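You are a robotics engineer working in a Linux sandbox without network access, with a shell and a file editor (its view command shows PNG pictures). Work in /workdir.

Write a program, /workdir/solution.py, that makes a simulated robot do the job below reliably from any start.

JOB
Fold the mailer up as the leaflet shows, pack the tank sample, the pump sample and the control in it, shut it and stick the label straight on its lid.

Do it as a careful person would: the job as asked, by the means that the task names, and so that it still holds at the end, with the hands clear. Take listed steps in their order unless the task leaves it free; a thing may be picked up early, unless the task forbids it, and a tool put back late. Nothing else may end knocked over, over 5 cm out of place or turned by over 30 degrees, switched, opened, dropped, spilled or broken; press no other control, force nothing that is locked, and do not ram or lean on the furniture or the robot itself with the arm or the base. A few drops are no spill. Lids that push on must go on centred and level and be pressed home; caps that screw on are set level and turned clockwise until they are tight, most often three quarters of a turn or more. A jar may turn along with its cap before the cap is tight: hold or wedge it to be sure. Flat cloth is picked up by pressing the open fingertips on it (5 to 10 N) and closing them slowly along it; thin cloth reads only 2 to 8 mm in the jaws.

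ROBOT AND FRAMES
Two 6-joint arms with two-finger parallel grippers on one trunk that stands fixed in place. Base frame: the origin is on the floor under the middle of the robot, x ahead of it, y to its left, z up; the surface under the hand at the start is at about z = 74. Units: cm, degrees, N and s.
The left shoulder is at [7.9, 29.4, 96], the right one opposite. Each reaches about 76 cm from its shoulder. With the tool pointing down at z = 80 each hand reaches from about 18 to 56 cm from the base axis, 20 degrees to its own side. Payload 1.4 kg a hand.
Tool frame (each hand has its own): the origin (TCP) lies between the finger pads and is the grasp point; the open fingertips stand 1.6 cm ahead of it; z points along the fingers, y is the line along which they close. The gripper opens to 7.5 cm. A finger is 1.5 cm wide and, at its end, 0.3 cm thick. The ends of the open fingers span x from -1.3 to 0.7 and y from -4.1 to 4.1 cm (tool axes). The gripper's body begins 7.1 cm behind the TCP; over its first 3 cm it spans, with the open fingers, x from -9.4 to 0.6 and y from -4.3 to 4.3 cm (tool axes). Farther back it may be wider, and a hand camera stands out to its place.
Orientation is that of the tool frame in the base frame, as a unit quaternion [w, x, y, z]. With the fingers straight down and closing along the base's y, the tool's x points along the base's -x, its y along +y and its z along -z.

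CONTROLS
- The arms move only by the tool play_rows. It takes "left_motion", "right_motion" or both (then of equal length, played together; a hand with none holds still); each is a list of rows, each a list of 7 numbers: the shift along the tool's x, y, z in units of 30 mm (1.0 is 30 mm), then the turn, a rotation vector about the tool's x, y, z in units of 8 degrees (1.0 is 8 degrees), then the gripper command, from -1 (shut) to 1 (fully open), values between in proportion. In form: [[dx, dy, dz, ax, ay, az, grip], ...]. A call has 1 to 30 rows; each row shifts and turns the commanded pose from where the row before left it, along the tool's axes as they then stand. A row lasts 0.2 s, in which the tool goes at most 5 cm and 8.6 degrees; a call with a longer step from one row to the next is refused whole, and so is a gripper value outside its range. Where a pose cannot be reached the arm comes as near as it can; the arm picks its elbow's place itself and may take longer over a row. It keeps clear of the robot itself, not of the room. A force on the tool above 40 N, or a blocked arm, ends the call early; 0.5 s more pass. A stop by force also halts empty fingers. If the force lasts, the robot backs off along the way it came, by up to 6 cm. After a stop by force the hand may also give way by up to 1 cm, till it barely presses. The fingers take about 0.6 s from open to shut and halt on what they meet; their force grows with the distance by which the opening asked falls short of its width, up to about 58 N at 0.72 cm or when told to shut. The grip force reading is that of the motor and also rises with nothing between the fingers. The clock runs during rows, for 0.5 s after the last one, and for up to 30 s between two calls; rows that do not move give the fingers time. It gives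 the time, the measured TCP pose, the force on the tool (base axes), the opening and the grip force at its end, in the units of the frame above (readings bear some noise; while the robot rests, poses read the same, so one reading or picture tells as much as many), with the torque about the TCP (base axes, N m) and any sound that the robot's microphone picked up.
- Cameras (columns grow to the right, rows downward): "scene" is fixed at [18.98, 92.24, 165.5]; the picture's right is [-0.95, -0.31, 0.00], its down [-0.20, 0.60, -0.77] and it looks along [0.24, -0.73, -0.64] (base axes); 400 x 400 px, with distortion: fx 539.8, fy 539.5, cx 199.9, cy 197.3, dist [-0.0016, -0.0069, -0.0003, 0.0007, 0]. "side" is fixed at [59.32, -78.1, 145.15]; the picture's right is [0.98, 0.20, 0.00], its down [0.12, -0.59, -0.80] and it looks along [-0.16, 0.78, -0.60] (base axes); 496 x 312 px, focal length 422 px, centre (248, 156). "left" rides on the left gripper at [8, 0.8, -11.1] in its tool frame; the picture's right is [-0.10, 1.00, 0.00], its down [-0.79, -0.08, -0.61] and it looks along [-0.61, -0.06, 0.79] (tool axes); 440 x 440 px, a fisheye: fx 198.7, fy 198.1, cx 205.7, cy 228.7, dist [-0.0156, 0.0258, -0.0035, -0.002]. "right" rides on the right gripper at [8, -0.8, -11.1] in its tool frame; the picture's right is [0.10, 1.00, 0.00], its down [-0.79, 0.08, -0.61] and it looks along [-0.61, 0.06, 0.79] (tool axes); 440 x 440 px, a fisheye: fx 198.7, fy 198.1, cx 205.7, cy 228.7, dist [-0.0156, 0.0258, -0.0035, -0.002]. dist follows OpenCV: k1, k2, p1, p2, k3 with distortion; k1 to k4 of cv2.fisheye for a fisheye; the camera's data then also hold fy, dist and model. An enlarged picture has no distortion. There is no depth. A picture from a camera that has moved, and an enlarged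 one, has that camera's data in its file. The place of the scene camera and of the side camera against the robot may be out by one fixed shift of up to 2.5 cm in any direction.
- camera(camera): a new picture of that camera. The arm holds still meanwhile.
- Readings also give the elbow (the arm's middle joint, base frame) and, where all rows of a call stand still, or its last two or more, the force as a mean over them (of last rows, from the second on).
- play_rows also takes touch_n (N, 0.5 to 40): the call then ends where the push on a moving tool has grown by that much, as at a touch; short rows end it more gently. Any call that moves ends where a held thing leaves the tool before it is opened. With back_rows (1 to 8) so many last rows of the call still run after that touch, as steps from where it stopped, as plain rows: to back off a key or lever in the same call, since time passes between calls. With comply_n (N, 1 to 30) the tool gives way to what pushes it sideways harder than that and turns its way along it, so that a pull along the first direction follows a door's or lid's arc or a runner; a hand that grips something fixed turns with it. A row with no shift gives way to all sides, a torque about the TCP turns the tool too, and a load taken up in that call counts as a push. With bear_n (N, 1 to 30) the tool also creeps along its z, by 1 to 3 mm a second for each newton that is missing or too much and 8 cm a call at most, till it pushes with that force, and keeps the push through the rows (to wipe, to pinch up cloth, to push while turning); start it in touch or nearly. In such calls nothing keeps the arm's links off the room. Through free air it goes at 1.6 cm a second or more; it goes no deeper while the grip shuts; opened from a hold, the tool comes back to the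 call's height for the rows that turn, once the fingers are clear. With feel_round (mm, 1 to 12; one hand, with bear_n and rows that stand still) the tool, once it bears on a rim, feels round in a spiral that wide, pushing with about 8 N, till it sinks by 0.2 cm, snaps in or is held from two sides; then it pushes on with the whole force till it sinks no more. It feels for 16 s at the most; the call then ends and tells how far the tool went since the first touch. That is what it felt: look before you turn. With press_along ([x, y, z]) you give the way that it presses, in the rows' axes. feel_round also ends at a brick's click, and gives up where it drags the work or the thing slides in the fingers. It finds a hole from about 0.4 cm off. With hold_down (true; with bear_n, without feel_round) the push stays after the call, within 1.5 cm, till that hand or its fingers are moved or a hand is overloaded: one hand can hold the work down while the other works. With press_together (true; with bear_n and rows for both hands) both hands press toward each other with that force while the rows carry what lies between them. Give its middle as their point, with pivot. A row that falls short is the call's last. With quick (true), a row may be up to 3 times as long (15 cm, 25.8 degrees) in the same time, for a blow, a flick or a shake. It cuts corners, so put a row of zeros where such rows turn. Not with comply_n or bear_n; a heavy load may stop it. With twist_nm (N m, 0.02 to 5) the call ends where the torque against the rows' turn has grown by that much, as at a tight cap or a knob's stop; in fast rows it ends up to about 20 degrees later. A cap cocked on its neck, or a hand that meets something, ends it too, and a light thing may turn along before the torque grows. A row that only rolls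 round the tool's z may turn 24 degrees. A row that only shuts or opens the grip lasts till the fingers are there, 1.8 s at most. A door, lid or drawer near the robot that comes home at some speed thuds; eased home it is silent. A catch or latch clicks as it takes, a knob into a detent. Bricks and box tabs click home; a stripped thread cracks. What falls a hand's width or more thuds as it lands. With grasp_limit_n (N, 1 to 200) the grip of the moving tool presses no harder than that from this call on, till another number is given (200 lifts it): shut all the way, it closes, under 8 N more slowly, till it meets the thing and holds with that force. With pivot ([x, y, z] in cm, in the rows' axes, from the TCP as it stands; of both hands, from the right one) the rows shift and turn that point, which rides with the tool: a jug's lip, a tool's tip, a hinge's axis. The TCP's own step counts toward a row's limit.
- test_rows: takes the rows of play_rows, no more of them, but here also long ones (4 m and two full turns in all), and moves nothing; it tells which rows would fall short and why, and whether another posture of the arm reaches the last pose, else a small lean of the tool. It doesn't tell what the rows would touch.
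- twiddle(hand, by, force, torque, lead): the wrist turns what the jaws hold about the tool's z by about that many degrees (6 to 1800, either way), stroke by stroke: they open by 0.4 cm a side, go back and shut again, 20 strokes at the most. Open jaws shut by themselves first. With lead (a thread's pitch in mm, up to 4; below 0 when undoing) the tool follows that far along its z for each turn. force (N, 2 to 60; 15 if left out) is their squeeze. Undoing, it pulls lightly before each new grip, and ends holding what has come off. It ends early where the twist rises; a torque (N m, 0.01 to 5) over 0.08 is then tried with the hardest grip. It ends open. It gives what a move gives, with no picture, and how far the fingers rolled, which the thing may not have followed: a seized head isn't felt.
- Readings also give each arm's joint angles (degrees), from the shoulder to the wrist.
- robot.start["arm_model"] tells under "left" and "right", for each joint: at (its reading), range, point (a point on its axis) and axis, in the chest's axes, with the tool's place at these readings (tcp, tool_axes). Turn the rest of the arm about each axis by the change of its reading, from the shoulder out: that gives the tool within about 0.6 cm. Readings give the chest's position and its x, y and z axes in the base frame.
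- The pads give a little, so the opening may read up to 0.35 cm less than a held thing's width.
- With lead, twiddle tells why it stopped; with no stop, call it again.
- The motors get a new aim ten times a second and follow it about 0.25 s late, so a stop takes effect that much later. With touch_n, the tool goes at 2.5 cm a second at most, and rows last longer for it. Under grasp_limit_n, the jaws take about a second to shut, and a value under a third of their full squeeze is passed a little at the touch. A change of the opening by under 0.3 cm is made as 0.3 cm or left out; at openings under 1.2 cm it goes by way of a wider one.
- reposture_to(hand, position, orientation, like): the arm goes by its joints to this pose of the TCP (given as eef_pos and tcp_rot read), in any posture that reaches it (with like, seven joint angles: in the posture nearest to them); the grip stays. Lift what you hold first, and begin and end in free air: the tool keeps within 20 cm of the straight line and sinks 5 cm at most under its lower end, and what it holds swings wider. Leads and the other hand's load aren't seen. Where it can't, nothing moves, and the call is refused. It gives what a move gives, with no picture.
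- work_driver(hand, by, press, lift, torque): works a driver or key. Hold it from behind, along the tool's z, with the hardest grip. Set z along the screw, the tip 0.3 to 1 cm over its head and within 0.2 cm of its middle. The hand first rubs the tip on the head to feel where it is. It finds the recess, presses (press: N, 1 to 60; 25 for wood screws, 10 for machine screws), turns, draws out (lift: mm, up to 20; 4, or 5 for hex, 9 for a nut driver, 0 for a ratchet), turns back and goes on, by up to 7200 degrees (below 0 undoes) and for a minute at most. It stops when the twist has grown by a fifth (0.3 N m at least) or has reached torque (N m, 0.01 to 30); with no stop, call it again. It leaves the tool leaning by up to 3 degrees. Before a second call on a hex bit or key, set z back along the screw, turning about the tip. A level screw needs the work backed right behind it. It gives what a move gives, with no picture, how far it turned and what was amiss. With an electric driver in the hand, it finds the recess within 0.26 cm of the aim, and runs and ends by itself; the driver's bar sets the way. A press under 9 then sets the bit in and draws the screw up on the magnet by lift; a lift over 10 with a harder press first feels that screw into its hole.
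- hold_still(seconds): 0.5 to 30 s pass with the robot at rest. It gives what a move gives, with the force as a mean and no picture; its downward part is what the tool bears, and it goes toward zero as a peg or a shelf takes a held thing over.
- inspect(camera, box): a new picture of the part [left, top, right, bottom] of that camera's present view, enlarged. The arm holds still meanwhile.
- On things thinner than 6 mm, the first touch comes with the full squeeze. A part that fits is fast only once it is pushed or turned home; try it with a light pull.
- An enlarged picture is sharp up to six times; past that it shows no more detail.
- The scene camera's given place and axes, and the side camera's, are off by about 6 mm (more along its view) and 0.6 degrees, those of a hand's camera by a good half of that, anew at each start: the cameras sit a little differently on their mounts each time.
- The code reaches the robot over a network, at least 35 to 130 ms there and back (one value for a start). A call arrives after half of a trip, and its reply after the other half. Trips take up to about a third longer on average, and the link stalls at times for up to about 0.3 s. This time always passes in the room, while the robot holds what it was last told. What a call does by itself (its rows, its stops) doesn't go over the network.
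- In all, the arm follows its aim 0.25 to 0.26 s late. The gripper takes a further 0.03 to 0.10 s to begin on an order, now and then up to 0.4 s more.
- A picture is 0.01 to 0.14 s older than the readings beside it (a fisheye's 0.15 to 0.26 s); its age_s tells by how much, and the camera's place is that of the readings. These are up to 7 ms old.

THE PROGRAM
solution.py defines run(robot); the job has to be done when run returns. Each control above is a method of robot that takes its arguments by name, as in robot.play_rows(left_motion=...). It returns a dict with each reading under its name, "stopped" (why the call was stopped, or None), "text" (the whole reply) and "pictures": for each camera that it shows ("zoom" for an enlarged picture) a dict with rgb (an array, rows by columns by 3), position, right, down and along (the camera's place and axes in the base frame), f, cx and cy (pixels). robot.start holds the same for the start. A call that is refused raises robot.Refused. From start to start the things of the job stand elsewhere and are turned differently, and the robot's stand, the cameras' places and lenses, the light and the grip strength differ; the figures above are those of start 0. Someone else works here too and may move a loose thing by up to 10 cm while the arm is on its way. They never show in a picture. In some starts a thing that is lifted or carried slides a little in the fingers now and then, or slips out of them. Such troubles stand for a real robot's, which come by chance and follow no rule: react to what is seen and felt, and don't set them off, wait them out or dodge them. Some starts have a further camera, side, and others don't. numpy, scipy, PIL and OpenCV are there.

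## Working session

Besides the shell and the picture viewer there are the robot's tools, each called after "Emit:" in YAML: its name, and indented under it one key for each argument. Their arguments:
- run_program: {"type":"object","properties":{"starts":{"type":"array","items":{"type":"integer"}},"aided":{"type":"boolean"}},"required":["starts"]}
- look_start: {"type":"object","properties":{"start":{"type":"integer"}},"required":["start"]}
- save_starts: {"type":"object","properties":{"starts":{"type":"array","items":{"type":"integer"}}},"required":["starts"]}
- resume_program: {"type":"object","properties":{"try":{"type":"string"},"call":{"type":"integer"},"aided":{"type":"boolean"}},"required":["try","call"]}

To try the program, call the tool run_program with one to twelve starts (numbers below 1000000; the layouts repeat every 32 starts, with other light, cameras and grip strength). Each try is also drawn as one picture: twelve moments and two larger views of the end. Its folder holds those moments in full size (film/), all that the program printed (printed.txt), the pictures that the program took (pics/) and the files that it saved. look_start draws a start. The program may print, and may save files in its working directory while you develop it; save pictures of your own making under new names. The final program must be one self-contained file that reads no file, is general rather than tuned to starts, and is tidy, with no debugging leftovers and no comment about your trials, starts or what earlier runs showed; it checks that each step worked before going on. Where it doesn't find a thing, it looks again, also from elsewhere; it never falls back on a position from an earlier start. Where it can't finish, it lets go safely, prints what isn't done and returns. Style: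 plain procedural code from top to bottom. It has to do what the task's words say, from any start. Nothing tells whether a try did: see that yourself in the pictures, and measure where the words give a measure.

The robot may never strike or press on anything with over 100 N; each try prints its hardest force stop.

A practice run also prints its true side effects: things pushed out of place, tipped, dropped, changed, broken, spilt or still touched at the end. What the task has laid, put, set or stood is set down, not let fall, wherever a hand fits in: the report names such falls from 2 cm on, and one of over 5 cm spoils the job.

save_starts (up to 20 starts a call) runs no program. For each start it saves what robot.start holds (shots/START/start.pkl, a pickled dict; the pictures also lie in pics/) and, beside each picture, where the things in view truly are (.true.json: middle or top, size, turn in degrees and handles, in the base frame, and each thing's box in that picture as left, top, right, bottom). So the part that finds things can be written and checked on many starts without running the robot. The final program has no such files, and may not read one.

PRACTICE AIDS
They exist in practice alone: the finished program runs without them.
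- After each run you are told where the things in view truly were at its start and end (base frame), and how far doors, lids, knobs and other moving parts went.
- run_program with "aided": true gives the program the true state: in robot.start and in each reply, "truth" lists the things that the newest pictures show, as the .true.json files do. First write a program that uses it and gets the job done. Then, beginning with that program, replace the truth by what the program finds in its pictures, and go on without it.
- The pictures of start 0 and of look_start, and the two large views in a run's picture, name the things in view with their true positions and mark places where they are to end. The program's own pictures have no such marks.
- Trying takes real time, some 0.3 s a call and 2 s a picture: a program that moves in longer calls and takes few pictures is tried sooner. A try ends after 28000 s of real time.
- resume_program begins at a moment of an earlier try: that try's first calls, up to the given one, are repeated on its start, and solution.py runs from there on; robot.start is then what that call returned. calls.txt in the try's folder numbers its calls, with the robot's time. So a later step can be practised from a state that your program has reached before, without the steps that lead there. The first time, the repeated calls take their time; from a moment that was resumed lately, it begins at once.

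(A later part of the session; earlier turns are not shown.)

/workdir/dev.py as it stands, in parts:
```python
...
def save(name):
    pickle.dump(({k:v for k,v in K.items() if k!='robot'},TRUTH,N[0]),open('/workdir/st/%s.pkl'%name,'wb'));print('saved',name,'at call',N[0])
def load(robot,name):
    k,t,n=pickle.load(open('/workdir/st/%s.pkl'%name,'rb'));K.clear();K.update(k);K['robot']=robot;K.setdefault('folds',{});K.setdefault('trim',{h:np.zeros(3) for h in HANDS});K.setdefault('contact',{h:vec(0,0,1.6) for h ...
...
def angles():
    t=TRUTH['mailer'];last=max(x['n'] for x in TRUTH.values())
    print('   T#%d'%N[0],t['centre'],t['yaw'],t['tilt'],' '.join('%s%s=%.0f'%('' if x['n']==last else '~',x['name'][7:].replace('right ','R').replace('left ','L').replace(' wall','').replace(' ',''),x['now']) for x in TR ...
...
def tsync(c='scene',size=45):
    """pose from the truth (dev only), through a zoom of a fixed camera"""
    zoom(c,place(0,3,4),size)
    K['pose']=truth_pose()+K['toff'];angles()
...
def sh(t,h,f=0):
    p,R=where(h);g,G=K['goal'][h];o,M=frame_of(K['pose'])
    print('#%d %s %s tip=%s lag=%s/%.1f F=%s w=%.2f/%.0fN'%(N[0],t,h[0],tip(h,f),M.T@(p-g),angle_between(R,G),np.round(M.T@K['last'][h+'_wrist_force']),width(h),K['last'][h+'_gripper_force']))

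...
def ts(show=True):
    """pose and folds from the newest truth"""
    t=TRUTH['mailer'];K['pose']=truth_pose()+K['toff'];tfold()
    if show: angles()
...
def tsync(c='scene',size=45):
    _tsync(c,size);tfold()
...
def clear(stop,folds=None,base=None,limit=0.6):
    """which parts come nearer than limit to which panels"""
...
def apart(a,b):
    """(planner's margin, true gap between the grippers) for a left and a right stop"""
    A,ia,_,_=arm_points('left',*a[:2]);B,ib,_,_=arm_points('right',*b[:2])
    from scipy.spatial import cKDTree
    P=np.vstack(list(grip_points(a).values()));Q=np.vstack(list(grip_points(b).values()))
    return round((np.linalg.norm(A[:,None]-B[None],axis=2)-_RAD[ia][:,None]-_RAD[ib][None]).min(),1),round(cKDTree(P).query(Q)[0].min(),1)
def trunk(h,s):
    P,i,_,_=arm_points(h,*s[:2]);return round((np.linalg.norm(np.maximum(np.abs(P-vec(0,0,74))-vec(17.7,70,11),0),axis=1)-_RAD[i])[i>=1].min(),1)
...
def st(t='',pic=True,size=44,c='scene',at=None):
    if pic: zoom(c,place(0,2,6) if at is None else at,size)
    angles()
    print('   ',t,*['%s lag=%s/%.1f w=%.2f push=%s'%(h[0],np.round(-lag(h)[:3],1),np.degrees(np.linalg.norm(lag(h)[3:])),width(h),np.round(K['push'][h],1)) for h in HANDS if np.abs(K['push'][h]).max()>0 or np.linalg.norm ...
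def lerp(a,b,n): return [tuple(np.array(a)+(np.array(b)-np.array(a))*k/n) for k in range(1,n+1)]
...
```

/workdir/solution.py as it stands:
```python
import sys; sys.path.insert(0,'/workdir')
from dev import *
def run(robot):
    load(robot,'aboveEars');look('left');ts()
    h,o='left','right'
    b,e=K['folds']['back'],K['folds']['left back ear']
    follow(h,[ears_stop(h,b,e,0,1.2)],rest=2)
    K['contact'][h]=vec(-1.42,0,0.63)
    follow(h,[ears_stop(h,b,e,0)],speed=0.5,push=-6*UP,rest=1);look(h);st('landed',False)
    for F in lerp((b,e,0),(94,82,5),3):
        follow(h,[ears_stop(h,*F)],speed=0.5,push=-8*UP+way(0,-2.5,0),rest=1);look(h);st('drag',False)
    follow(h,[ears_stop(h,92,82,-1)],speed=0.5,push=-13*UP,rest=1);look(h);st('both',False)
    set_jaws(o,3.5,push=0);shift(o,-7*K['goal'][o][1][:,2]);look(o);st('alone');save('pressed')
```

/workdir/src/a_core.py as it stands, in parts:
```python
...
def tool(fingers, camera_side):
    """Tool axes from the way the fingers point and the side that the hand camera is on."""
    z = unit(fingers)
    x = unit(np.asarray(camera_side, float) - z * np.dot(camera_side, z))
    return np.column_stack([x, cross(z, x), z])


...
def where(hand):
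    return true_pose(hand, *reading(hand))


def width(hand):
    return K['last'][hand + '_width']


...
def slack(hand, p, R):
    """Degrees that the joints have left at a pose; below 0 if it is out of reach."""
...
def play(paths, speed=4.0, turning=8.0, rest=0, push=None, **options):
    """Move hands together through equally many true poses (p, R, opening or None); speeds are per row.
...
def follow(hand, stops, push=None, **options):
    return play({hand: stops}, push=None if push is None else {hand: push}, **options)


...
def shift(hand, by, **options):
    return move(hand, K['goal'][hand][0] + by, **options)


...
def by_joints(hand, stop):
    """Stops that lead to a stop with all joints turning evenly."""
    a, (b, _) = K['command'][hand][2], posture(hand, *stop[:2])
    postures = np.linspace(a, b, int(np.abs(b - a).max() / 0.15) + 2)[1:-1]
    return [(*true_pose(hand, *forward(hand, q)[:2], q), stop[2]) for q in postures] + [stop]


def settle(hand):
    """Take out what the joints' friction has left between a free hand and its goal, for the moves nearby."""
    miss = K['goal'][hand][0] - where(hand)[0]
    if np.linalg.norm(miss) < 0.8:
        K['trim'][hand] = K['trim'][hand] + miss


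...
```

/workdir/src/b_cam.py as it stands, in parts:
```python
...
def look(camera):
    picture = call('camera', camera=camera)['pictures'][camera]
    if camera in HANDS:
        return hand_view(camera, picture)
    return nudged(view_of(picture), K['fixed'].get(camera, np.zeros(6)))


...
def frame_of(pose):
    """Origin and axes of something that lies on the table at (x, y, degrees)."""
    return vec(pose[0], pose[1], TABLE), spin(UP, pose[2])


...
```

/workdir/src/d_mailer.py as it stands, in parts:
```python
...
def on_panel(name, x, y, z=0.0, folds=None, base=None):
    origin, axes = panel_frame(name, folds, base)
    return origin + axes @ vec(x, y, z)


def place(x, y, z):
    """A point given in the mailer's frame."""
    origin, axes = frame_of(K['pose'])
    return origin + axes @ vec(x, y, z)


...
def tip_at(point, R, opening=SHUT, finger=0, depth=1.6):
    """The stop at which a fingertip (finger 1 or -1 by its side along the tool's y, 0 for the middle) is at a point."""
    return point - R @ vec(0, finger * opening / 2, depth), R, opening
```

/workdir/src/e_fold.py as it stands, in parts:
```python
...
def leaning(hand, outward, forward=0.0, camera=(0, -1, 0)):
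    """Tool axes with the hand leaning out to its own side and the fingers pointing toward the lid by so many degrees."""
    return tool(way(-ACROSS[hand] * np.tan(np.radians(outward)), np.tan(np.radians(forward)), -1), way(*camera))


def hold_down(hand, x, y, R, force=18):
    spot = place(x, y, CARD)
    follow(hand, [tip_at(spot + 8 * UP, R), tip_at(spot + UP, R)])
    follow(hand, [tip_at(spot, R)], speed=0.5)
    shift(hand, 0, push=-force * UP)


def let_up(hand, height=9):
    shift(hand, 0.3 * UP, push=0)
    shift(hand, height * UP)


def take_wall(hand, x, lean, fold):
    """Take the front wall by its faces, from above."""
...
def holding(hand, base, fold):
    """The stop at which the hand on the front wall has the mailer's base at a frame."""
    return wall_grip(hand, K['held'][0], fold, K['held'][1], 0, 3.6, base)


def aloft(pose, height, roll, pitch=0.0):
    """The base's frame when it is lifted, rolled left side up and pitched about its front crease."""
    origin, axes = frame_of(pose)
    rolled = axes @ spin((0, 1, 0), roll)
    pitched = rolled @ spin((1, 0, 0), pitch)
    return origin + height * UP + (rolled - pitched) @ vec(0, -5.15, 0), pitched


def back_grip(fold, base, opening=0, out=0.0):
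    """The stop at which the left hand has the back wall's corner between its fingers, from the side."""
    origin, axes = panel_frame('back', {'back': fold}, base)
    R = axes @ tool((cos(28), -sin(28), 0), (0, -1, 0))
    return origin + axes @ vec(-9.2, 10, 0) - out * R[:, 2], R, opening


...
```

```bash
cd /workdir; for r in 043 044 045; do echo == $r; cat runs/${r}_start29/solution.py; cut -c1-210 runs/${r}_start29/printed.txt | tail -32; done
```

```text
== 043
import sys; sys.path.insert(0,'/workdir')
from dev import *
def run(robot):
    load(robot,'earsR');look('right');ts()
    h,o='right','left'
    def hold(r): return holding(o,rolled(h,r),88)
    def go(steps,**k):
        assert play({h:[side_stop(h,*s) for s in steps],o:[hold(s[0]) for s in steps]},**k)
    p,R,w=side_stop(h,15,0,0,7.5,0,65,SHUT,1.6)
    follow(h,[(p+7*UP,R,w)])
    follow(o,[hold(r) for r in(5,10,15)],push=-1*UP,turning=5,rest=1);look(h);st('rolled',False)
    follow(h,[(p,R,w),side_stop(h,15,0,0,3.2,0,65,SHUT,2.0)],speed=2);look(h);st('under',False);assert TRUTH['mailer']['tilt']>11
    A=(15,0,0,3.2,0,65,SHUT,2.0);B=(12,24,20,3.2,0,64,1.5,0.2);C=(6,43,40,3.3,0,64,4.5,0.2);D=(0,55,60,3.5,0,63,5.2,0.2)
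    go(lerp(A,B,3),speed=1.5);look(h);st('B',False)
    go(lerp(B,C,3)+lerp(C,D,3),speed=1.5);look(h);st('D',False);assert TRUTH['mailer right outer wall']['now']>15
    shift(o,0,push=-14*UP)
    prev=(0,62,75,3.8,1.3)
    for nx in((0,70,90,3.8,2),(0,80,110,3.8,3),(0,90,130,3.8,3.5),(0,90,155,3.8,3.8),(0,90,180,4,4)):
        go(lerp(prev,nx,2),speed=1,turning=4,rest=1);look(h);st(str(nx),False);prev=nx
    save('preclick')
    set_jaws(h,0);look(h);st('shut',True)
    set_jaws(h,3);look(h);st('open',False)
   T#96 [42.2, -4.1, 74.2] -87.0 0 Rfrontear=75 Rwalltop=1 Rinner=1 front=87 Rbackear=66 back=55 Lfrontear=-1 ~Lbackear=-1 ~Rlidwing=1
   T#99 [42.2, -3.7, 77.5] -87.0 14 Rfrontear=75 Rwalltop=1 Rinner=1 front=88 ~Rbackear=66 back=55 Louter=3 Lfrontear=-1 Lbackear=-1 Lwalltop=8 Linner=3 ~Rlidwing=1
    rolled l lag=[0.1 -0.2 0]/0.4 w=0.23 push=[0 0 -1 0 0 0] r lag=[0 0 -0.3]/0.4 w=0.00 push=[0 0 0 0 0 0]
   T#101 [42.2, -3.7, 77.5] -87.0 14 Router=1 Rfrontear=75 Rwalltop=1 Rinner=1 front=88 Rbackear=66 back=55 Louter=3 ~Lbackear=-1 Lwalltop=8 ~Linner=3 ~Rlidwing=1
    under l lag=[0.1 -0.2 0]/0.3 w=0.23 push=[0 0 -1 0 0 0] r lag=[0 -0.1 0]/0.3 w=0.00 push=[0 0 0 0 0 0]
   T#103 [42.3, -3.6, 77.0] -86.0 12 Router=20 Rfrontear=75 Rwalltop=9 Rinner=8 front=88 Rbackear=66 back=55 Louter=3 ~Lbackear=-1 Lwalltop=6 ~Linner=3 ~Rlidwing=1
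    B l lag=[0.1 -0.1 0.1]/0.6 w=0.23 push=[0 0 -1 0 0 0] r lag=[0 -0.2 -0.5]/0.9 w=1.49 push=[0 0 0 0 0 0]
   T#105 [42.6, -3.3, 74.2] -86.0 0 Router=69 Rfrontear=87 Rwalltop=7 Rinner=6 front=87 Rbackear=76 back=55 ~Lbackear=-1 Lwalltop=1 ~Linner=3 ~Rlidwing=1
    D l lag=[0.3 0.4 0.1]/0.5 w=0.23 push=[0 0 -1 0 0 0] r lag=[0.2 -0.2 0]/1.4 w=5.15 push=[0 0 0 0 0 0]
   T#108 [42.6, -3.3, 74.1] -86.0 0 Router=90 Rfrontear=90 Rwalltop=13 Rinner=7 front=88 Rbackear=91 ~back=55 ~Lbackear=-1 Lwalltop=1 ~Linner=3 Rlidwing=1
    (0, 70, 90, 3.8, 2) l lag=[0.2 0.4 -0.1]/0.6 w=0.23 push=[0 0 -14 0 0 0] r lag=[0.5 -0.9 -0.1]/1.9 w=5.15 push=[0 0 0 0 0 0]
   T#110 [42.6, -3.3, 74.1] -86.0 0 Router=90 Rfrontear=90 Rwalltop=68 Rinner=10 front=88 Rbackear=97 ~back=55 ~Lbackear=-1 Lwalltop=1 ~Linner=3 Rlidwing=1
    (0, 80, 110, 3.8, 3) l lag=[0.2 0.4 -0.1]/0.6 w=0.23 push=[0 0 -14 0 0 0] r lag=[0.8 -0.5 0.9]/2.5 w=4.82 push=[0 0 0 0 0 0]
   T#112 [42.6, -3.3, 74.1] -86.0 0 Router=84 Rfrontear=89 Rwalltop=55 Rinner=66 front=88 Rbackear=86 back=57 ~Lbackear=-1 ~Lwalltop=1 ~Linner=3 Rlidwing=1
    (0, 90, 130, 3.8, 3.5) l lag=[0.2 0.4 -0.1]/0.6 w=0.23 push=[0 0 -14 0 0 0] r lag=[1.2 0.4 1.2]/3.3 w=4.03 push=[0 0 0 0 0 0]
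   T#114 [42.6, -3.3, 74.1] -86.0 0 Router=88 Rfrontear=89 Rwalltop=46 Rinner=100 front=88 Rbackear=89 back=58 ~Lbackear=-1 ~Lwalltop=1 ~Linner=3 Rlidwing=1
    (0, 90, 155, 3.8, 3.8) l lag=[0.2 0.4 -0.1]/0.6 w=0.23 push=[0 0 -14 0 0 0] r lag=[1.1 0.5 1.4]/3.4 w=2.48 push=[0 0 0 0 0 0]
   T#116 [42.6, -3.3, 74.1] -86.0 0 Router=90 Rfrontear=89 Rwalltop=46 Rinner=114 front=88 Rbackear=90 back=58 ~Lbackear=-1 ~Lwalltop=1 ~Linner=3 Rlidwing=1
    (0, 90, 180, 4, 4) l lag=[0.2 0.4 -0.1]/0.7 w=0.23 push=[0 0 -14 0 0 0] r lag=[1.1 1.1 1.7]/4.2 w=1.65 push=[0 0 0 0 0 0]
saved preclick at call 116
   T#119 [42.6, -3.3, 74.1] -86.0 0 Router=90 Rfrontear=89 Rwalltop=46 Rinner=114 front=88 Rbackear=90 back=59 ~Lbackear=-1 ~Lwalltop=1 ~Linner=3 Rlidwing=1
    shut l lag=[0.2 0.4 -0.1]/0.7 w=0.23 push=[0 0 -14 0 0 0] r lag=[1.1 1.1 1.7]/4.0 w=1.65 push=[0 0 0 0 0 0]
   ! 120 right hand out of reach, approached as far as the arm can: row 1 (row 1: the arm can't take that pose from this posture; short by 0.0 cm and 4.0 degrees)
   T#121 [42.6, -3.3, 74.1] -86.0 0 Router=87 Rfrontear=89 Rwalltop=45 Rinner=96 front=88 Rbackear=88 back=60 ~Lbackear=-1 ~Lwalltop=1 ~Linner=3 Rlidwing=1
    open l lag=[0.2 0.4 -0.1]/0.7 w=0.23 push=[0 0 -14 0 0 0] r lag=[0 0 0]/0.0 w=3.04 push=[0 0 0 0 0 0]
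== 044
import sys; sys.path.insert(0,'/workdir')
from dev import *
def run(robot):
    load(robot,'earsR');look('right');ts()
    h,o='right','left'
    raise_side(h,lambda base:holding(o,base,88))
    follow(o,[holding(o,frame_of(K['pose']),f) for f in(80,74)],push=0);set_jaws(o,3.5);shift(o,-7*K['goal'][o][1][:,2]);look(h);ts();save('raisedR')
    b=K['folds']['back'];base=frame_of(K['pose']);a=back_grip(b,base,5,7)
    assert follow(o,by_joints(o,(a[0]+6*UP,*a[1:]))+[a]);assert follow(o,[back_grip(b,base,5)],speed=2);set_jaws(o,0)
    follow(o,[back_grip(f,base) for f in np.linspace(b,90,4)[1:]],push=-10*UP,turning=5,rest=1);look(h);st('back held',False);ts(False);save('backheld')
    roll_over(h,35);save('preclick')
    set_jaws(h,0);look(h);st('shut',True)
    call('hold_still',seconds=3);look(h);st('wait',False)
    set_jaws(h,2.5);look(h);st('open',False)
   T#96 [42.2, -4.1, 74.2] -87.0 0 Rfrontear=75 Rwalltop=1 Rinner=1 front=87 Rbackear=66 back=55 Lfrontear=-1 ~Lbackear=-1 ~Rlidwing=1
   T#103 [42.6, -3.5, 74.1] -86.0 0 Router=90 Rfrontear=90 Rwalltop=12 Rinner=10 front=88 Rbackear=91 ~back=55 ~Lbackear=-1 Lwalltop=1 ~Linner=3 Rlidwing=1
    raised l lag=[0.2 0.2 -0.1]/0.3 w=0.23 push=[0 0 -12 0 0 0] r lag=[-0.2 0.5 0.2]/1.2 w=0.00 push=[-0.1 3 0 0 0 0]
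   T#105 [42.6, -3.5, 74.1] -86.0 0 Router=44 Rfrontear=83 Rwalltop=1 Rinner=1 front=88 Rbackear=66 back=55 ~Lbackear=-1 Lwalltop=1 ~Linner=3 ~Rlidwing=1
    rest l lag=[0.2 0.2 -0.1]/0.3 w=0.23 push=[0 0 -12 0 0 0] r lag=[-0.1 0.2 0]/0.2 w=0.00 push=[0 0 0 0 0 0]
   T#109 [42.7, -3.7, 74.1] -86.0 0 Router=44 Rfrontear=75 Rwalltop=1 Rinner=1 front=72 Rbackear=66 ~back=55 ~Lbackear=-1 Lwalltop=1 ~Linner=3 Rlidwing=1
saved raisedR at call 109
   ! 110 left hand out of reach, approached as far as the arm can: row 14 (row 14: the arm can't take that pose from this posture; short by 0.7 cm and 3.0 degrees)
Traceback (most recent call last):
  File "solution.py", line 9, in run
    assert follow(o,by_joints(o,(a[0]+6*UP,*a[1:]))+[a]);assert follow(o,[back_grip(b,base,5)],speed=2);set_jaws(o,0)
           ~~~~~~^^^^^^^^^^^^^^^^^^^^^^^^^^^^^^^^^^^^^^^
AssertionError
== 045
import sys; sys.path.insert(0,'/workdir')
from dev import *
def run(robot):
    load(robot,'raisedR');look('right');ts()
    h,o='right','left'
    b=K['folds']['back'];base=frame_of(K['pose']);R=back_grip(78,base)[1];p=back_grip(b,base)[0]
    print(slack(o,p-7*R[:,2]+6*UP,R),slack(o,p-7*R[:,2],R),slack(o,p,R))
    assert follow(o,[(K['goal'][o][0]+vec(0,12,3),K['goal'][o][1],6.5)]);assert follow(o,by_joints(o,(p-7*R[:,2]+6*UP,R,6.5))+[(p-7*R[:,2],R,6.5)]);assert follow(o,[(p,R,6.5)],speed=2)
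    follow(o,[back_grip(b+8,base,2)]);set_jaws(o,0)
    follow(o,[back_grip(f,base) for f in np.linspace(b+8,90,4)[1:]],push=-10*UP,turning=5,rest=1);look(h);st('back held',False);ts(False);save('backheld')
    roll_over(h,35);save('preclick')
    set_jaws(h,0);look(h);st('shut',True)
    call('hold_still',seconds=3);look(h);st('wait',False)
    set_jaws(h,2.5);look(h);st('open',False)
   T#110 [42.7, -3.7, 74.1] -86.0 0 Router=44 Rfrontear=75 Rwalltop=1 Rinner=1 front=72 Rbackear=66 ~back=55 ~Lbackear=-1 Lwalltop=1 ~Linner=3 Rlidwing=1
17.21698830703035 17.21863230259041 19.07061756906834
   T#117 [43.9, -4.8, 74.7] -81.0 3 Router=41 Rfrontear=74 Rwalltop=1 Rinner=1 ~front=72 Rbackear=66 back=72 Louter=3 Lbackear=-2 Lwalltop=1 ~Linner=1 ~lid=1 ~Rlidwing=1 Llidwing=-8
    back held l lag=[1.1 0.1 -0.3]/1.7 w=3.37 push=[0 0 -10 0 0 0] r lag=[-0.1 0.2 -0.1]/0.1 w=0.00 push=[0 0 0 0 0 0]
saved backheld at call 117
   T#120 [43.5, -4.6, 74.6] -83.0 3 Router=98 Rfrontear=110 Rwalltop=33 Rinner=12 ~front=72 Rbackear=114 ~back=72 Louter=3 Lbackear=-2 Lwalltop=1 ~Linner=1 ~lid=1 Rlidwing=1 Llidwing=-7
    50 l lag=[1 0.1 -0.3]/1.8 w=3.37 push=[0 0 -10 0 0 0] r lag=[-0.6 0.1 -0.6]/1.4 w=5.38 push=[-0.5 3.2 -3.8 0 0 0]
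   T#122 [43.5, -4.6, 74.6] -82.0 3 Router=98 Rfrontear=116 Rwalltop=69 Rinner=24 ~front=72 Rbackear=120 back=70 Louter=3 Lbackear=-2 Lwalltop=1 ~Linner=1 ~lid=1 ~Rlidwing=1 Llidwing=-6
    90 l lag=[1.1 0.1 -0.3]/2.0 w=3.37 push=[0 0 -10 0 0 0] r lag=[-0.4 -0.4 -0.2]/1.5 w=5.41 push=[0 0 -5 0 0 0]
   ! 123 stopped in row 6 (right hand): the held thing left the tool; the commanded pose is now the measured one
   T#124 [43.9, -4.3, 74.3] -82.0 1 Router=93 Rfrontear=98 Rwalltop=55 Rinner=57 ~front=72 Rbackear=102 back=71 Louter=1 Lbackear=-2 ~Lwalltop=1 ~Linner=1 ~lid=1 Rlidwing=1 Llidwing=-7
    125 l lag=[1.4 0 0.1]/2.4 w=3.37 push=[0 0 -10 0 0 0] r lag=[0 0 0]/0.0 w=4.42 push=[0 0 0 0 0 0]
   T#126 [43.9, -4.1, 74.1] -83.0 0 Router=89 Rfrontear=89 Rwalltop=47 Rinner=107 ~front=72 Rbackear=89 back=71 Lbackear=-2 Lwalltop=1 ~Linner=1 ~lid=1 ~Rlidwing=1 Llidwing=-6
    155 l lag=[1.5 -0.1 0.1]/2.5 w=3.37 push=[0 0 -10 0 0 0] r lag=[-0.1 0.6 0]/0.9 w=2.71 push=[0 0 -4.7 0 0 0]
   T#128 [44.0, -4.1, 74.2] -82.0 0 Router=90 Rfrontear=90 Rwalltop=50 Rinner=124 ~front=72 Rbackear=90 back=72 Lbackear=-2 Lwalltop=1 ~Linner=1 ~lid=1 ~Rlidwing=1 Llidwing=-7
    180 l lag=[1.4 0 0.1]/2.3 w=3.37 push=[0 0 -10 0 0 0] r lag=[0 0.7 0.2]/5.3 w=1.45 push=[0 0 -3 0 0 0]
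saved preclick at call 128
   T#131 [44.0, -4.1, 74.2] -82.0 0 Router=90 Rfrontear=90 Rwalltop=50 Rinner=124 ~front=72 Rbackear=90 back=72 Lbackear=-2 Lwalltop=1 ~Linner=1 ~lid=1 ~Rlidwing=1 Llidwing=-7
    shut l lag=[1.4 0 0.2]/2.3 w=3.37 push=[0 0 -10 0 0 0] r lag=[0 0.7 0.2]/5.2 w=1.45 push=[0 0 -3 0 0 0]
   T#133 [44.0, -4.0, 74.2] -82.0 0 Router=91 Rfrontear=90 Rwalltop=52 Rinner=125 ~front=72 Rbackear=90 back=72 Lbackear=-2 Lwalltop=1 ~Linner=1 ~lid=1 ~Rlidwing=1 Llidwing=-7
    wait l lag=[1.4 0 0.1]/2.0 w=3.37 push=[0 0 -10 0 0 0] r lag=[0 0.7 0.2]/4.7 w=1.45 push=[0 0 -3 0 0 0]
   T#135 [44.2, -4.1, 74.2] -81.0 0 Router=90 Rfrontear=90 Rwalltop=39 Rinner=121 ~front=72 Rbackear=90 back=73 Lbackear=-1 Lwalltop=1 ~Linner=1 ~lid=1 ~Rlidwing=1 Llidwing=-8
    open l lag=[1.4 0 0.2]/2.1 w=3.37 push=[0 0 -10 0 0 0] r lag=[0.3 1.1 0.3]/3.7 w=2.74 push=[0 0 -3 0 0 0]
```

```bash
cd /workdir; cat > solution.py <<'E'
import sys; sys.path.insert(0,'/workdir')
from dev import *
def run(robot):
    load(robot,'pried')
    h='right';X=1
    R=leaning(h,25,10,(0,-1,0))
    follow(h,[tip_at(place(X,-10,9),R)])
    hold_down('left',-6,3.5,leaning('left',35));ts()
    P=lambda t,d=9.8:on_panel('front',X,-d,-0.35,{'front':t})
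    for F in (20,28,35):
        follow(h,[tip_at(place(X,-10,7),R),tip_at(place(X,-10,3.5),R),tip_at(place(X,-7,3.5),R)],speed=2)
        for a,b in ((80,110),(120,135)):
            follow(h,[tip_at(P(t),R) for t in np.linspace(a,b,5)],speed=1,push=4*way(0,sin(b),cos(b)))
        for f in np.linspace(10,F,3):
            t=135+f*0.5
            follow(h,[tip_at(P(t),R)],speed=1,push=f*way(0,0.3,-0.95),rest=2);look(h);sh('push %.0f'%f,h);ts()
        follow(h,[tip_at(P(140),R)],push=0)
        follow(h,[tip_at(P(t),R) for t in np.linspace(135,85,5)]+[tip_at(place(X,-9,4),R)],speed=1.5);look(h);print('REST');ts()
    let_up('left')
E
```

```text
(no output)
```

Emit:
resume_program:
  try: "030_start29"
  call: 58
  aided: true

```text
start 29: the program ran to its end; ended at 142 s after 42 calls; force stops 0; side effects: none; picture: runs/048_start29/film.png
truly, at the start (base frame, cm): mailer middle [39.6, -6.9, 74.1], turned -90.0 degrees; tank sample middle [58.1, 24.5, 75.7], turned -67.0 degrees; mailer inside top [40.0, -6.9, 74.3], turned -90.0 degrees; pump sample middle [47.1, 17.0, 75.7], turned -46.0 degrees; control middle [58.3, 9.7, 75.7], turned 124.0 degrees; label middle [48.1, -35.8, 81.5], turned -74.0 degrees; mailer right outer wall middle [39.6, -18.6, 74.1], turned to -0.0 degrees (shut 90.0, open 0.0); mailer right front ear middle [31.7, -17.6, 74.1], turned to -0.0 degrees (shut 90.0, open 0.0); mailer right wall top middle [39.6, -21.9, 74.1], turned to -0.0 degrees (shut 90.0, open 0.0); red lead middle [38.4, 56.0, 74.2]; mailer right inner wall middle [39.6, -25.0, 74.1], turned to -0.0 degrees (shut 90.0, open 0.0); white lead middle [38.4, 44.0, 74.2]; mailer front wall middle [31.6, -6.9, 74.1], turned to 0.0 degrees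 (shut 90.0, open 0.0); mailer right back ear middle [47.5, -17.6, 74.1], turned to 0.0 degrees (shut 90.0, open 0.0); mailer back wall middle [47.7, -6.9, 74.1], turned to -0.0 degrees (shut 90.0, open 0.0); red plug middle [50.4, 53.8, 74.6], turned -90.0 degrees
truly, at the end (base frame, cm): mailer middle [42.7, -6.9, 74.1], turned -89.0 degrees; tank sample middle [58.1, 24.5, 75.7], turned -67.0 degrees; mailer inside top [43.1, -6.9, 74.3], turned -89.0 degrees; pump sample middle [47.1, 17.0, 75.7], turned -46.0 degrees; control middle [58.3, 9.7, 75.7], turned 124.0 degrees; label middle [48.1, -35.8, 81.5], turned -74.0 degrees; mailer front wall middle [37.8, -7.0, 77.0], turned to 94.9 degrees (shut 90.0, open 0.0); mailer right front ear middle [36.4, -17.1, 77.0], turned to -42.9 degrees (shut 90.0, open 0.0); mailer left outer wall middle [42.6, 4.8, 74.2], turned to 0.1 degrees (shut 90.0, open 0.0); mailer left back ear middle [50.5, 3.9, 74.2], turned to 0.2 degrees (shut 90.0, open 0.0); mailer left front ear middle [36.1, 3.1, 77.0], turned to -42.9 degrees (shut 90.0, open 0.0); mailer back wall middle [50.8, -6.8, 74.2], turned to 0.0 degrees (shut 90.0, open 0.0); mailer right outer wall middle [42.8, -18.7, 74.2], turned to 0.0 degrees (shut 90.0, open 0.0); mailer left inner wall middle [42.5, 11.2, 74.2], turned to -0.0 degrees (shut 90.0, open 0.0); mailer left lid wing middle [58.6, 3.1, 74.2], turned to 0.1 degrees (shut 90.0, open 0.0); mailer right wall top middle [42.9, -21.9, 74.2], turned to -0.1 degrees (shut 90.0, open 0.0)
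truly, parts that move: mailer right outer wall turns from 90 (shut) to 0 (open) degrees: -0 at the start, -0 to 0.2 on the way, 0 at the end; mailer right front ear turns from 90 (shut) to 0 (open) degrees: -0 at the start, -78.9 to -0 on the way, -42.9 at the end; mailer right wall top turns from 90 (shut) to 0 (open) degrees: -0 at the start, -0.1 to -0 on the way, -0.1 at the end; mailer right inner wall turns from 90 (shut) to 0 (open) degrees: -0 at the start, -0 to -0 on the way, -0 at the end; mailer front wall turns from 90 (shut) to 0 (open) degrees: 0 at the start, 0 to 162 on the way, 94.9 at the end; mailer right back ear turns from 90 (shut) to 0 (open) degrees: 0 at the start, 0 to 0.2 on the way, 0.2 at the end; mailer back wall turns from 90 (shut) to 0 (open) degrees: -0 at the start, -0 to 0.2 on the way, 0 at the end; mailer left front ear turns from 90 (shut) to 0 (open) degrees: 0 at the start, -78.9 to 0 on the way, -42.9 at the end
   T#62 [42.6, -6.8, 74.1] -90.0 0 front=51
#67 push 10 r tip=[1.13 -2.37 3.18] lag=[0.11 -0.54 -0.21]/1.1 F=[1 -5 9] w=0.00/36N
   T#67 [42.7, -6.8, 74.1] -89.0 0 Rfrontear=-6 front=138 Lfrontear=-6
#69 push 15 r tip=[1.16 -2.22 2.8] lag=[0.13 -0.52 -0.44]/1.6 F=[0 -4 12] w=0.00/36N
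   T#69 [42.7, -6.8, 74.1] -89.0 0 Rfrontear=-16 front=142 Lfrontear=-16
#71 push 20 r tip=[1.2 -1.95 2.33] lag=[0.16 -0.38 -0.75]/2.0 F=[2 -8 19] w=0.00/35N
   T#71 [42.7, -6.8, 74.1] -89.0 0 Rfrontear=-31 front=148 Lfrontear=-31
REST
   T#74 [42.7, -6.8, 74.1] -89.0 0 Rfrontear=-14 front=82 Lfrontear=-14
#79 push 10 r tip=[0.98 -1.18 3.15] lag=[-0.04 0.58 -0.26]/1.8 F=[0 -6 7] w=0.00/36N
   T#79 [42.7, -6.8, 74.1] -89.0 0 Rfrontear=-22 front=144 Lfrontear=-22
#81 push 19 r tip=[0.82 -0.84 2.49] lag=[-0.19 0.69 -0.65]/1.3 F=[-2 -3 14] w=0.00/36N
   T#81 [42.7, -6.8, 74.1] -89.0 0 Rfrontear=-34 front=149 Lfrontear=-34
#83 push 28 r tip=[0.85 -0.38 1.42] lag=[-0.18 0.93 -1.42]/1.8 F=[-3 -3 20] w=0.00/36N
   T#83 [42.7, -6.8, 74.1] -89.0 0 Rfrontear=-77 front=161 Lfrontear=-77
REST
   T#86 [42.7, -6.8, 74.2] -89.0 0 Rfrontear=-38 front=80 Lfrontear=-38
#91 push 10 r tip=[1.69 -1.87 2.53] lag=[0.64 -0.07 -0.86]/2.1 F=[0 -3 6] w=0.00/36N
   T#91 [42.7, -6.8, 74.1] -89.0 0 Rfrontear=-43 front=149 Lfrontear=-43
#93 push 22 r tip=[1.81 -1.43 1.36] lag=[0.73 0.04 -1.63]/3.0 F=[0 -6 17] w=0.00/36N
   T#93 [42.7, -6.9, 74.1] -89.0 0 Rfrontear=-77 front=161 Lfrontear=-77
#95 push 35 r tip=[1.88 -1.58 0.66] lag=[0.78 -0.34 -1.9]/4.7 F=[0 -9 30] w=0.00/36N
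   T#95 [42.7, -6.9, 74.1] -89.0 0 Rfrontear=-79 front=162 Lfrontear=-79
REST
   T#98 [42.7, -6.9, 74.1] -89.0 0 Rfrontear=-43 front=95 Lfrontear=-43
```

```bash
cd /workdir; cat >> src/e_fold.py <<'E'


def crease_stop(wall, fold, R, x=1.0):
    """The stop at which a shut fingertip lies on the outside of the front or the back wall."""
    return tip_at(on_panel(wall, x, 9.55 if wall == 'back' else -9.55, -0.35, {wall: fold}), R)


def press_crease(hand, wall, R):
    """Press a wall that lies well over the base right down, so that it stands when it has sprung back."""
    inward = way(0, 1 if wall == 'front' else -1, 0)
    follow(hand, [crease_stop(wall, 143, R)], speed=1, push=12 * (0.2 * inward - UP))
    follow(hand, [crease_stop(wall, 160, R)], speed=0.6, push=25 * (0.1 * inward - UP), rest=4)
    depth = (where(hand)[0] - crease_stop(wall, 160, R)[0])[2]
    follow(hand, [crease_stop(wall, 140, R)], speed=1, push=-3 * UP)
    return depth
E
cat > planD.py <<'E'
import sys; sys.path.insert(0,'/workdir')
from dev import *
load(None,'pried')
def both(x,y,yaw,f,b,roll,H,w=0,out=0):
    base=aloft(vec(x,y,yaw),H,roll,0);return holding('right',base,f),back_grip(b,base,w,out),base
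K['held']=(5,20)
for y in(-4,0,4):
  print('y',y)
  F=(38,y,-62,88,0,25,5.5);P2=(40,y,-86,85,52,6,1.4);P3=(40,y,-90,85,76,0,0)
  for s in [(*F,5,7),F]+lerp(F,P2,4)+[P3]:
    r,l,base=both(*s);fo={'front':s[3],'back':s[4],'left front ear':-43,'right front ear':-43}
    print(np.array(s),round(slack('right',*r[:2])),round(slack('left',*l[:2])),apart(l,r),trunk('right',r),[c for c in clear(l,fo,base) if 'back' not in c],[c for c in clear(r,fo,base) if 'front' not in c])
  for x in(41,43):
    K['pose']=vec(x,y,-90);base=frame_of(K['pose'])
    l=back_grip(136,base)
    for lean,fw in((25,0),(35,0),(35,-10)):
        R=tool(way(-np.tan(np.radians(lean)),np.tan(np.radians(fw)),-1),way(1,0,0))
        r=crease_stop('back',136,R);r2=crease_stop('back',95,R);r3=(r2[0]+way(0,3,0),*r2[1:])
        print(' press',x,lean,fw,round(slack('left',*l[:2])),round(slack('right',*r[:2])),apart(l,r),clear(r,{'back':136}),round(slack('right',*r2[:2])),round(slack('right',*r3[:2])),clear(r3,{'back':95}))
E
python3 planD.py
```

```text
y -4
[38 -4 -62 88 0 25 5.5 5 7] 15 12 (np.float64(25.2), np.float64(21.4)) 16.5 [] []
[38 -4 -62 88 0 25 5.5] 15 12 (np.float64(19.1), np.float64(18.0)) 16.5 ['fp-lid 0.2', 'fp-left wing 0.0', 'fm-lid 0.2', 'fm-left wing 0.0'] []
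[38.5 -4 -68 87.25 13 20.25 4.47] 28 13 (np.float64(18.7), np.float64(17.5)) 15.3 ['fp-lid 0.2', 'fp-left wing 0.0', 'fm-lid 0.2', 'fm-left wing 0.0'] []
[39 -4 -74 86.5 26 15.5 3.45] 39 15 (np.float64(18.3), np.float64(16.9)) 14.2 ['fp-lid 0.2', 'fp-left wing 0.0', 'fm-lid 0.2', 'fm-left wing 0.0'] []
[39.5 -4 -80 85.75 39 10.75 2.43] 37 17 (np.float64(17.8), np.float64(16.1)) 13.3 ['fp-lid 0.2', 'fp-left wing 0.0', 'fm-lid 0.2', 'fm-left wing 0.0'] []
[40 -4 -86 85 52 6 1.4] 36 17 (np.float64(17.3), np.float64(15.3)) 12.6 ['fp-lid 0.2', 'fp-left wing 0.0', 'fm-lid 0.2', 'fm-left wing 0.0'] []
[ 40  -4 -90  85  76   0   0] 39 18 (np.float64(15.6), np.float64(12.2)) 11.9 ['fp-lid 0.2', 'fp-left wing 0.0', 'fm-lid 0.2', 'fm-left wing 0.0'] []
 press 41 25 0 20 58 (np.float64(8.6), np.float64(7.4)) ['fp-back 0.0', 'fm-back 0.0'] 54 48 ['body-lid 0.0', 'body-tuck 0.0']
 press 41 35 0 20 49 (np.float64(8.9), np.float64(8.1)) ['fp-back 0.0', 'fm-back 0.0'] 48 48 ['body-lid 0.0', 'body-tuck 0.0', 'body-right wing 0.0']
 press 41 35 -10 20 44 (np.float64(8.9), np.float64(8.1)) ['fp-back 0.0', 'fm-back 0.0'] 44 39 []
 press 43 25 0 25 57 (np.float64(8.7), np.float64(7.4)) ['fp-back 0.0', 'fm-back 0.0'] 50 44 ['body-lid 0.0', 'body-tuck 0.0']
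 press 43 35 0 25 48 (np.float64(9.0), np.float64(8.1)) ['fp-back 0.0', 'fm-back 0.0'] 48 48 ['body-lid 0.0', 'body-tuck 0.0', 'body-right wing 0.0']
 press 43 35 -10 25 44 (np.float64(9.0), np.float64(8.1)) ['fp-back 0.0', 'fm-back 0.0'] 41 33 []
y 0
[38 0 -62 88 0 25 5.5 5 7] 23 13 (np.float64(25.1), np.float64(21.4)) 16.5 [] []
[38 0 -62 88 0 25 5.5] 23 12 (np.float64(18.8), np.float64(18.0)) 16.5 ['fp-lid 0.2', 'fp-left wing 0.0', 'fm-lid 0.2', 'fm-left wing 0.0'] []
[38.5 0 -68 87.25 13 20.25 4.47] 36 14 (np.float64(18.5), np.float64(17.5)) 15.3 ['fp-lid 0.2', 'fp-left wing 0.0', 'fm-lid 0.2', 'fm-left wing 0.0'] []
[39 0 -74 86.5 26 15.5 3.45] 43 16 (np.float64(18.1), np.float64(16.9)) 14.2 ['fp-lid 0.2', 'fp-left wing 0.0', 'fm-lid 0.2', 'fm-left wing 0.0'] []
[39.5 0 -80 85.75 39 10.75 2.43] 41 17 (np.float64(17.7), np.float64(16.1)) 13.3 ['fp-lid 0.2', 'fp-left wing 0.0', 'fm-lid 0.2', 'fm-left wing 0.0'] []
[40 0 -86 85 52 6 1.4] 42 17 (np.float64(17.2), np.float64(15.3)) 12.6 ['fp-lid 0.2', 'fp-left wing 0.0', 'fm-lid 0.2', 'fm-left wing 0.0'] []
[ 40   0 -90  85  76   0   0] 45 17 (np.float64(15.6), np.float64(12.2)) 11.8 ['fp-lid 0.2', 'fp-left wing 0.0', 'fm-lid 0.2', 'fm-left wing 0.0'] []
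 press 41 25 0 22 59 (np.float64(8.5), np.float64(7.4)) ['fp-back 0.0', 'fm-back 0.0'] 52 46 ['body-lid 0.0', 'body-tuck 0.0']
 press 41 35 0 22 50 (np.float64(8.8), np.float64(8.1)) ['fp-back 0.0', 'fm-back 0.0'] 50 49 ['body-lid 0.0', 'body-tuck 0.0', 'body-right wing 0.0']
 press 41 35 -10 22 45 (np.float64(8.8), np.float64(8.1)) ['fp-back 0.0', 'fm-back 0.0'] 45 38 []
 press 43 25 0 27 56 (np.float64(8.5), np.float64(7.4)) ['fp-back 0.0', 'fm-back 0.0'] 48 41 ['body-lid 0.0', 'body-tuck 0.0']
 press 43 35 0 27 50 (np.float64(8.8), np.float64(8.1)) ['fp-back 0.0', 'fm-back 0.0'] 49 49 ['body-lid 0.0', 'body-tuck 0.0', 'body-right wing 0.0']
 press 43 35 -10 27 45 (np.float64(8.8), np.float64(8.1)) ['fp-back 0.0', 'fm-back 0.0'] 41 30 []
y 4
[38 4 -62 88 0 25 5.5 5 7] 31 8 (np.float64(25.0), np.float64(21.4)) 16.5 [] []
[38 4 -62 88 0 25 5.5] 31 12 (np.float64(18.6), np.float64(18.0)) 16.5 ['fp-lid 0.2', 'fp-left wing 0.0', 'fm-lid 0.2', 'fm-left wing 0.0'] []
[38.5 4 -68 87.25 13 20.25 4.47] 41 15 (np.float64(18.3), np.float64(17.5)) 15.3 ['fp-lid 0.2', 'fp-left wing 0.0', 'fm-lid 0.2', 'fm-left wing 0.0'] []
[39 4 -74 86.5 26 15.5 3.45] 48 11 (np.float64(18.0), np.float64(16.9)) 14.2 ['fp-lid 0.2', 'fp-left wing 0.0', 'fm-lid 0.2', 'fm-left wing 0.0'] []
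[39.5 4 -80 85.75 39 10.75 2.43] 47 7 (np.float64(17.6), np.float64(16.1)) 13.2 ['fp-lid 0.2', 'fp-left wing 0.0', 'fm-lid 0.2', 'fm-left wing 0.0'] []
[40 4 -86 85 52 6 1.4] 48 7 (np.float64(17.1), np.float64(15.3)) 12.5 ['fp-lid 0.2', 'fp-left wing 0.0', 'fm-lid 0.2', 'fm-left wing 0.0'] []
[ 40   4 -90  85  76   0   0] 53 17 (np.float64(15.6), np.float64(12.2)) 11.8 ['fp-lid 0.2', 'fp-left wing 0.0', 'fm-lid 0.2', 'fm-left wing 0.0'] []
 press 41 25 0 21 57 (np.float64(8.4), np.float64(7.4)) ['fp-back 0.0', 'fm-back 0.0'] 50 41 ['body-lid 0.0', 'body-tuck 0.0']
 press 41 35 0 21 52 (np.float64(8.7), np.float64(8.1)) ['fp-back 0.0', 'fm-back 0.0'] 51 50 ['body-lid 0.0', 'body-tuck 0.0', 'body-right wing 0.0']
 press 41 35 -10 21 46 (np.float64(8.7), np.float64(8.1)) ['fp-back 0.0', 'fm-back 0.0'] 45 33 []
 press 43 25 0 24 53 (np.float64(8.4), np.float64(7.4)) ['fp-back 0.0', 'fm-back 0.0'] 45 28 ['body-lid 0.0', 'body-tuck 0.0']
 press 43 35 0 24 51 (np.float64(8.7), np.float64(8.1)) ['fp-back 0.0', 'fm-back 0.0'] 51 45 ['body-lid 0.0', 'body-tuck 0.0', 'body-right wing 0.0']
 press 43 35 -10 24 46 (np.float64(8.7), np.float64(8.1)) ['fp-back 0.0', 'fm-back 0.0'] 39 13 []
```

```bash
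cd /workdir; cat >> dev.py <<'E'
def front_press(h,o):
    R=leaning(h,25,10,(0,-1,0));s=ACROSS[h]
    follow(h,[tip_at(place(s,-10.5,9),R)])
    hold_down(o,-6*s,3.5,leaning(o,35))
    follow(h,[tip_at(place(s,-10.5,7),R),tip_at(place(s,-10.5,3),R),tip_at(place(s,-7,3.5),R)],speed=2)
    for a,b in ((80,110),(120,135)):
        follow(h,[crease_stop('front',t,R,s) for t in np.linspace(a,b,5)],speed=1,push=4*way(0,sin(b),cos(b)))
    print('depth',press_crease(h,'front',R));look(h);ts()
    follow(h,[crease_stop('front',t,R,s) for t in np.linspace(130,88,5)]+[tip_at(place(s,-6.5,9),R)],speed=1.5,push=0);look(h);ts()
    let_up(o)
def stepB(y=0):
    take_wall('right',5,20,90)
    def both(x,y,yaw,f,b,roll,H,w=0,out=0):
        base=aloft(vec(x,y,yaw),H,roll,0);return holding('right',base,f),back_grip(b,base,w,out)
    def go(steps,**o):
        S=[both(*s) for s in steps];ok=play({'right':[s[0] for s in S],'left':[s[1] for s in S]},**o);assert ok
    F=(38,y,-62,90,0,25,5.5);P2=(40,y,-86,90,52,6,1.4);P3=(41,y,-90,90,76,0,0)
    assert follow('right',[both(*K['pose'],90,0,r,13*sin(r))[0] for r in (0,8,16,25)]+[both(*F)[0]],speed=2,turning=5,rest=1)
    settle('right');shift('right',0);K['pose']=vec(40,y,-80);st('rolled')
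    a=both(*F,5,7)[1]
    assert follow('left',by_joints('left',(a[0]+10*UP,a[1],5))+[a])
    go([(*F,5,0)],speed=2)
    go([(*F,0,0)],rest=2);st('clamped',False)
    assert width('left')>0.1
    go(lerp(F,P2,5)+lerp(P2,P3,2),speed=2,turning=6,rest=1);st('p3',False)
    p,R,_=both(*P3)[0];K['pose']=vec(41,y,-90);base=frame_of(K['pose'])
    follow('right',[(p,R,3),(p-6*R[:,2],R,3),(p-6*R[:,2]+way(20,0,3),R,3)])
    assert follow('left',[back_grip(b,base) for b in(100,120,135)],push=-5*UP,turning=6,rest=1);st('over',True)
    R=tool(way(-np.tan(np.radians(35)),-np.tan(np.radians(15)),-1),way(1,0,0));p,_,w=crease_stop('back',135,R)
    follow('right',[(p+way(22,5,6),R,w),(p+way(0,3,4),R,w),(p+way(0,.7,.7),R,w)])
    follow('right',[(p,R,w)],speed=0.5,push=-6*UP)
    follow('left',[back_grip(135,base,3)],push=0);follow('left',[back_grip(135,base,3,8)],speed=2);st('left out',False)
    print('depth',press_crease('right','back',R));look('right');st('pressed')
    follow('right',[crease_stop('back',t,R) for t in np.linspace(130,90,5)],push=0,speed=1.5);p=K['goal']['right'][0]
    follow('right',[(p+way(0,3,1),R,w),(p+way(22,3,6),R,w)]);tsync()
E
cat > solution.py <<'E'
import sys; sys.path.insert(0,'/workdir')
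from dev import *
def run(robot):
    load(robot,'pried');look('right');ts()
    front_press('right','left');save('front')
    stepB(0);save('walls2')
E
```

```text
(no output)
```

Emit:
resume_program:
  try: "030_start29"
  call: 58
  aided: true

```text
start 29: the program crashed; ended at 130 s after 25 calls; force stops 0; side effects: lab box front is still touched; picture: runs/049_start29/film.png
truly, at the start (base frame, cm): mailer middle [39.6, -6.9, 74.1], turned -90.0 degrees; tank sample middle [58.1, 24.5, 75.7], turned -67.0 degrees; mailer inside top [40.0, -6.9, 74.3], turned -90.0 degrees; pump sample middle [47.1, 17.0, 75.7], turned -46.0 degrees; control middle [58.3, 9.7, 75.7], turned 124.0 degrees; label middle [48.1, -35.8, 81.5], turned -74.0 degrees; mailer right outer wall middle [39.6, -18.6, 74.1], turned to -0.0 degrees (shut 90.0, open 0.0); mailer right front ear middle [31.7, -17.6, 74.1], turned to -0.0 degrees (shut 90.0, open 0.0); mailer right wall top middle [39.6, -21.9, 74.1], turned to -0.0 degrees (shut 90.0, open 0.0); red lead middle [38.4, 56.0, 74.2]; mailer right inner wall middle [39.6, -25.0, 74.1], turned to -0.0 degrees (shut 90.0, open 0.0); white lead middle [38.4, 44.0, 74.2]; mailer front wall middle [31.6, -6.9, 74.1], turned to 0.0 degrees (shut 90.0, open 0.0); mailer right back ear middle [47.5, -17.6, 74.1], turned to 0.0 degrees (shut 90.0, open 0.0); mailer back wall middle [47.7, -6.9, 74.1], turned to -0.0 degrees (shut 90.0, open 0.0); red plug middle [50.4, 53.8, 74.6], turned -90.0 degrees
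truly, at the end (base frame, cm): mailer middle [40.0, -0.3, 74.1], turned -63.0 degrees; tank sample middle [58.1, 24.5, 75.7], turned -67.0 degrees; mailer inside top [40.4, -0.1, 74.3], turned -63.0 degrees; pump sample middle [46.0, 17.7, 75.7], turned -40.0 degrees; control middle [55.7, 17.6, 75.7], turned 74.0 degrees; label middle [48.1, -35.8, 81.5], turned -74.0 degrees; mailer right front ear middle [40.2, -12.3, 76.9], turned to -1.1 degrees (shut 90.0, open 0.0); mailer front wall middle [35.3, -2.7, 77.0], turned to 88.8 degrees (shut 90.0, open 0.0); mailer left back ear middle [42.2, 12.8, 74.2], turned to 0.2 degrees (shut 90.0, open 0.0); mailer right outer wall middle [45.3, -10.8, 74.2], turned to 0.9 degrees (shut 90.0, open 0.0); mailer left lid wing middle [49.8, 15.7, 74.2], turned to 0.2 degrees (shut 90.0, open 0.0); mailer right wall top middle [46.8, -13.7, 74.2], turned to 0.2 degrees (shut 90.0, open 0.0); mailer left outer wall middle [34.7, 10.2, 74.2], turned to 0.1 degrees (shut 90.0, open 0.0); mailer back wall middle [47.2, 3.3, 74.1], turned to -0.0 degrees (shut 90.0, open 0.0); mailer left wall top middle [33.2, 13.1, 74.2], turned to -0.1 degrees (shut 90.0, open 0.0); mailer lid middle [54.2, 6.9, 74.2], turned to 0.0 degrees (shut 90.0, open 0.0)
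truly, parts that move: mailer right outer wall turns from 90 (shut) to 0 (open) degrees: -0 at the start, -0 to 1.3 on the way, 0.9 at the end; mailer right front ear turns from 90 (shut) to 0 (open) degrees: -0 at the start, -6.8 to -0 on the way, -1.1 at the end; mailer right wall top turns from 90 (shut) to 0 (open) degrees: -0 at the start, -0.1 to 0.2 on the way, 0.2 at the end; mailer right inner wall turns from 90 (shut) to 0 (open) degrees: -0 at the start, -0 to -0 on the way, -0 at the end; mailer front wall turns from 90 (shut) to 0 (open) degrees: 0 at the start, 0 to 138.1 on the way, 88.8 at the end; mailer right back ear turns from 90 (shut) to 0 (open) degrees: 0 at the start, 0 to 1.4 on the way, 1.4 at the end; mailer back wall turns from 90 (shut) to 0 (open) degrees: -0 at the start, -1.5 to 0.2 on the way, -0 at the end; mailer left front ear turns from 90 (shut) to 0 (open) degrees: 0 at the start, -6.8 to 0 on the way, -1.1 at the end
   T#59 [42.6, -6.8, 74.2] -90.0 0 front=51
depth -2.320900280250598
   T#70 [42.9, -6.9, 74.1] -88.0 0 Rfrontear=-1 front=129 Lfrontear=-1
   T#72 [43.0, -7.0, 74.1] -88.0 0 Rfrontear=-1 front=77 Lfrontear=-1
saved front at call 74
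   T#80 [40.0, -0.3, 74.1] -63.0 0 Rfrontear=-1 front=89 Rbackear=1 Lfrontear=-1 Rlidwing=1
    rolled l lag=[-0.1 0 -0.3]/0.7 w=0.00 push=[0 0 0 0 0 0] r lag=[0.4 0.1 0.2]/1.2 w=0.17 push=[0 0 0 0 0 0]
   T#83 [40.0, -0.3, 74.1] -63.0 0 Rfrontear=-1 front=89 ~Rbackear=1 ~Lfrontear=-1 ~Rlidwing=1
    clamped l lag=[-0.1 0.1 -0.2]/0.4 w=0.00 push=[0 0 0 0 0 0] r lag=[0.4 0.1 0.2]/1.3 w=0.17 push=[0 0 0 0 0 0]
Traceback (most recent call last):
  File "solution.py", line 6, in run
    stepB(0);save('walls2')
    ~~~~~^^^
  File "/workdir/dev.py", line 205, in stepB
    assert width('left')>0.1
           ^^^^^^^^^^^^^^^^^
AssertionError
```

```bash
cd /workdir; python3 - <<'E'
s=open('src/e_fold.py').read()
i=s.index('def press_crease')
s=s[:i]+'''def press_crease(hand, wall, R, x=1.0):
    """Press a wall that lies well over the base right down, so that it stands when it has sprung back."""
    inward = way(0, 1 if wall == 'front' else -1, 0)
    for fold, force, slant in ((140, 10, 35), (147, 18, 27), (157, 23, 18)):
        follow(hand, [crease_stop(wall, fold, R, x)], speed=0.6, push=force * (sin(slant) * inward - cos(slant) * UP), rest=3)
        look(hand);sh('press',hand);angles()
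    miss = frame_of(K['pose'])[1].T @ (where(hand)[0] - crease_stop(wall, 160, R, x)[0])
    follow(hand, [crease_stop(wall, 140, R, x)], speed=1, push=2 * inward - 3 * UP)
    return miss
'''
s=s.replace("9.55 if wall == 'back' else -9.55","9.7 if wall == 'back' else -9.7")
open('src/e_fold.py','w').write(s)
s=open('dev.py').read()
s=s.replace("F=(38,y,-62,90,0,25,5.5)","F=(38,y,-62,90,0,25,6.8)").replace("both(*K['pose'],90,0,r,13*sin(r))","both(*K['pose'],90,0,r,16*sin(r))").replace("press_crease(h,'front',R)","press_crease(h,'front',R,s)").replace("P2=(40,y,-86,90,52,6,1.4)","P2=(40,y,-86,90,52,6,1.7)")
open('dev.py','w').write(s)
E
```

```text
(no output)
```

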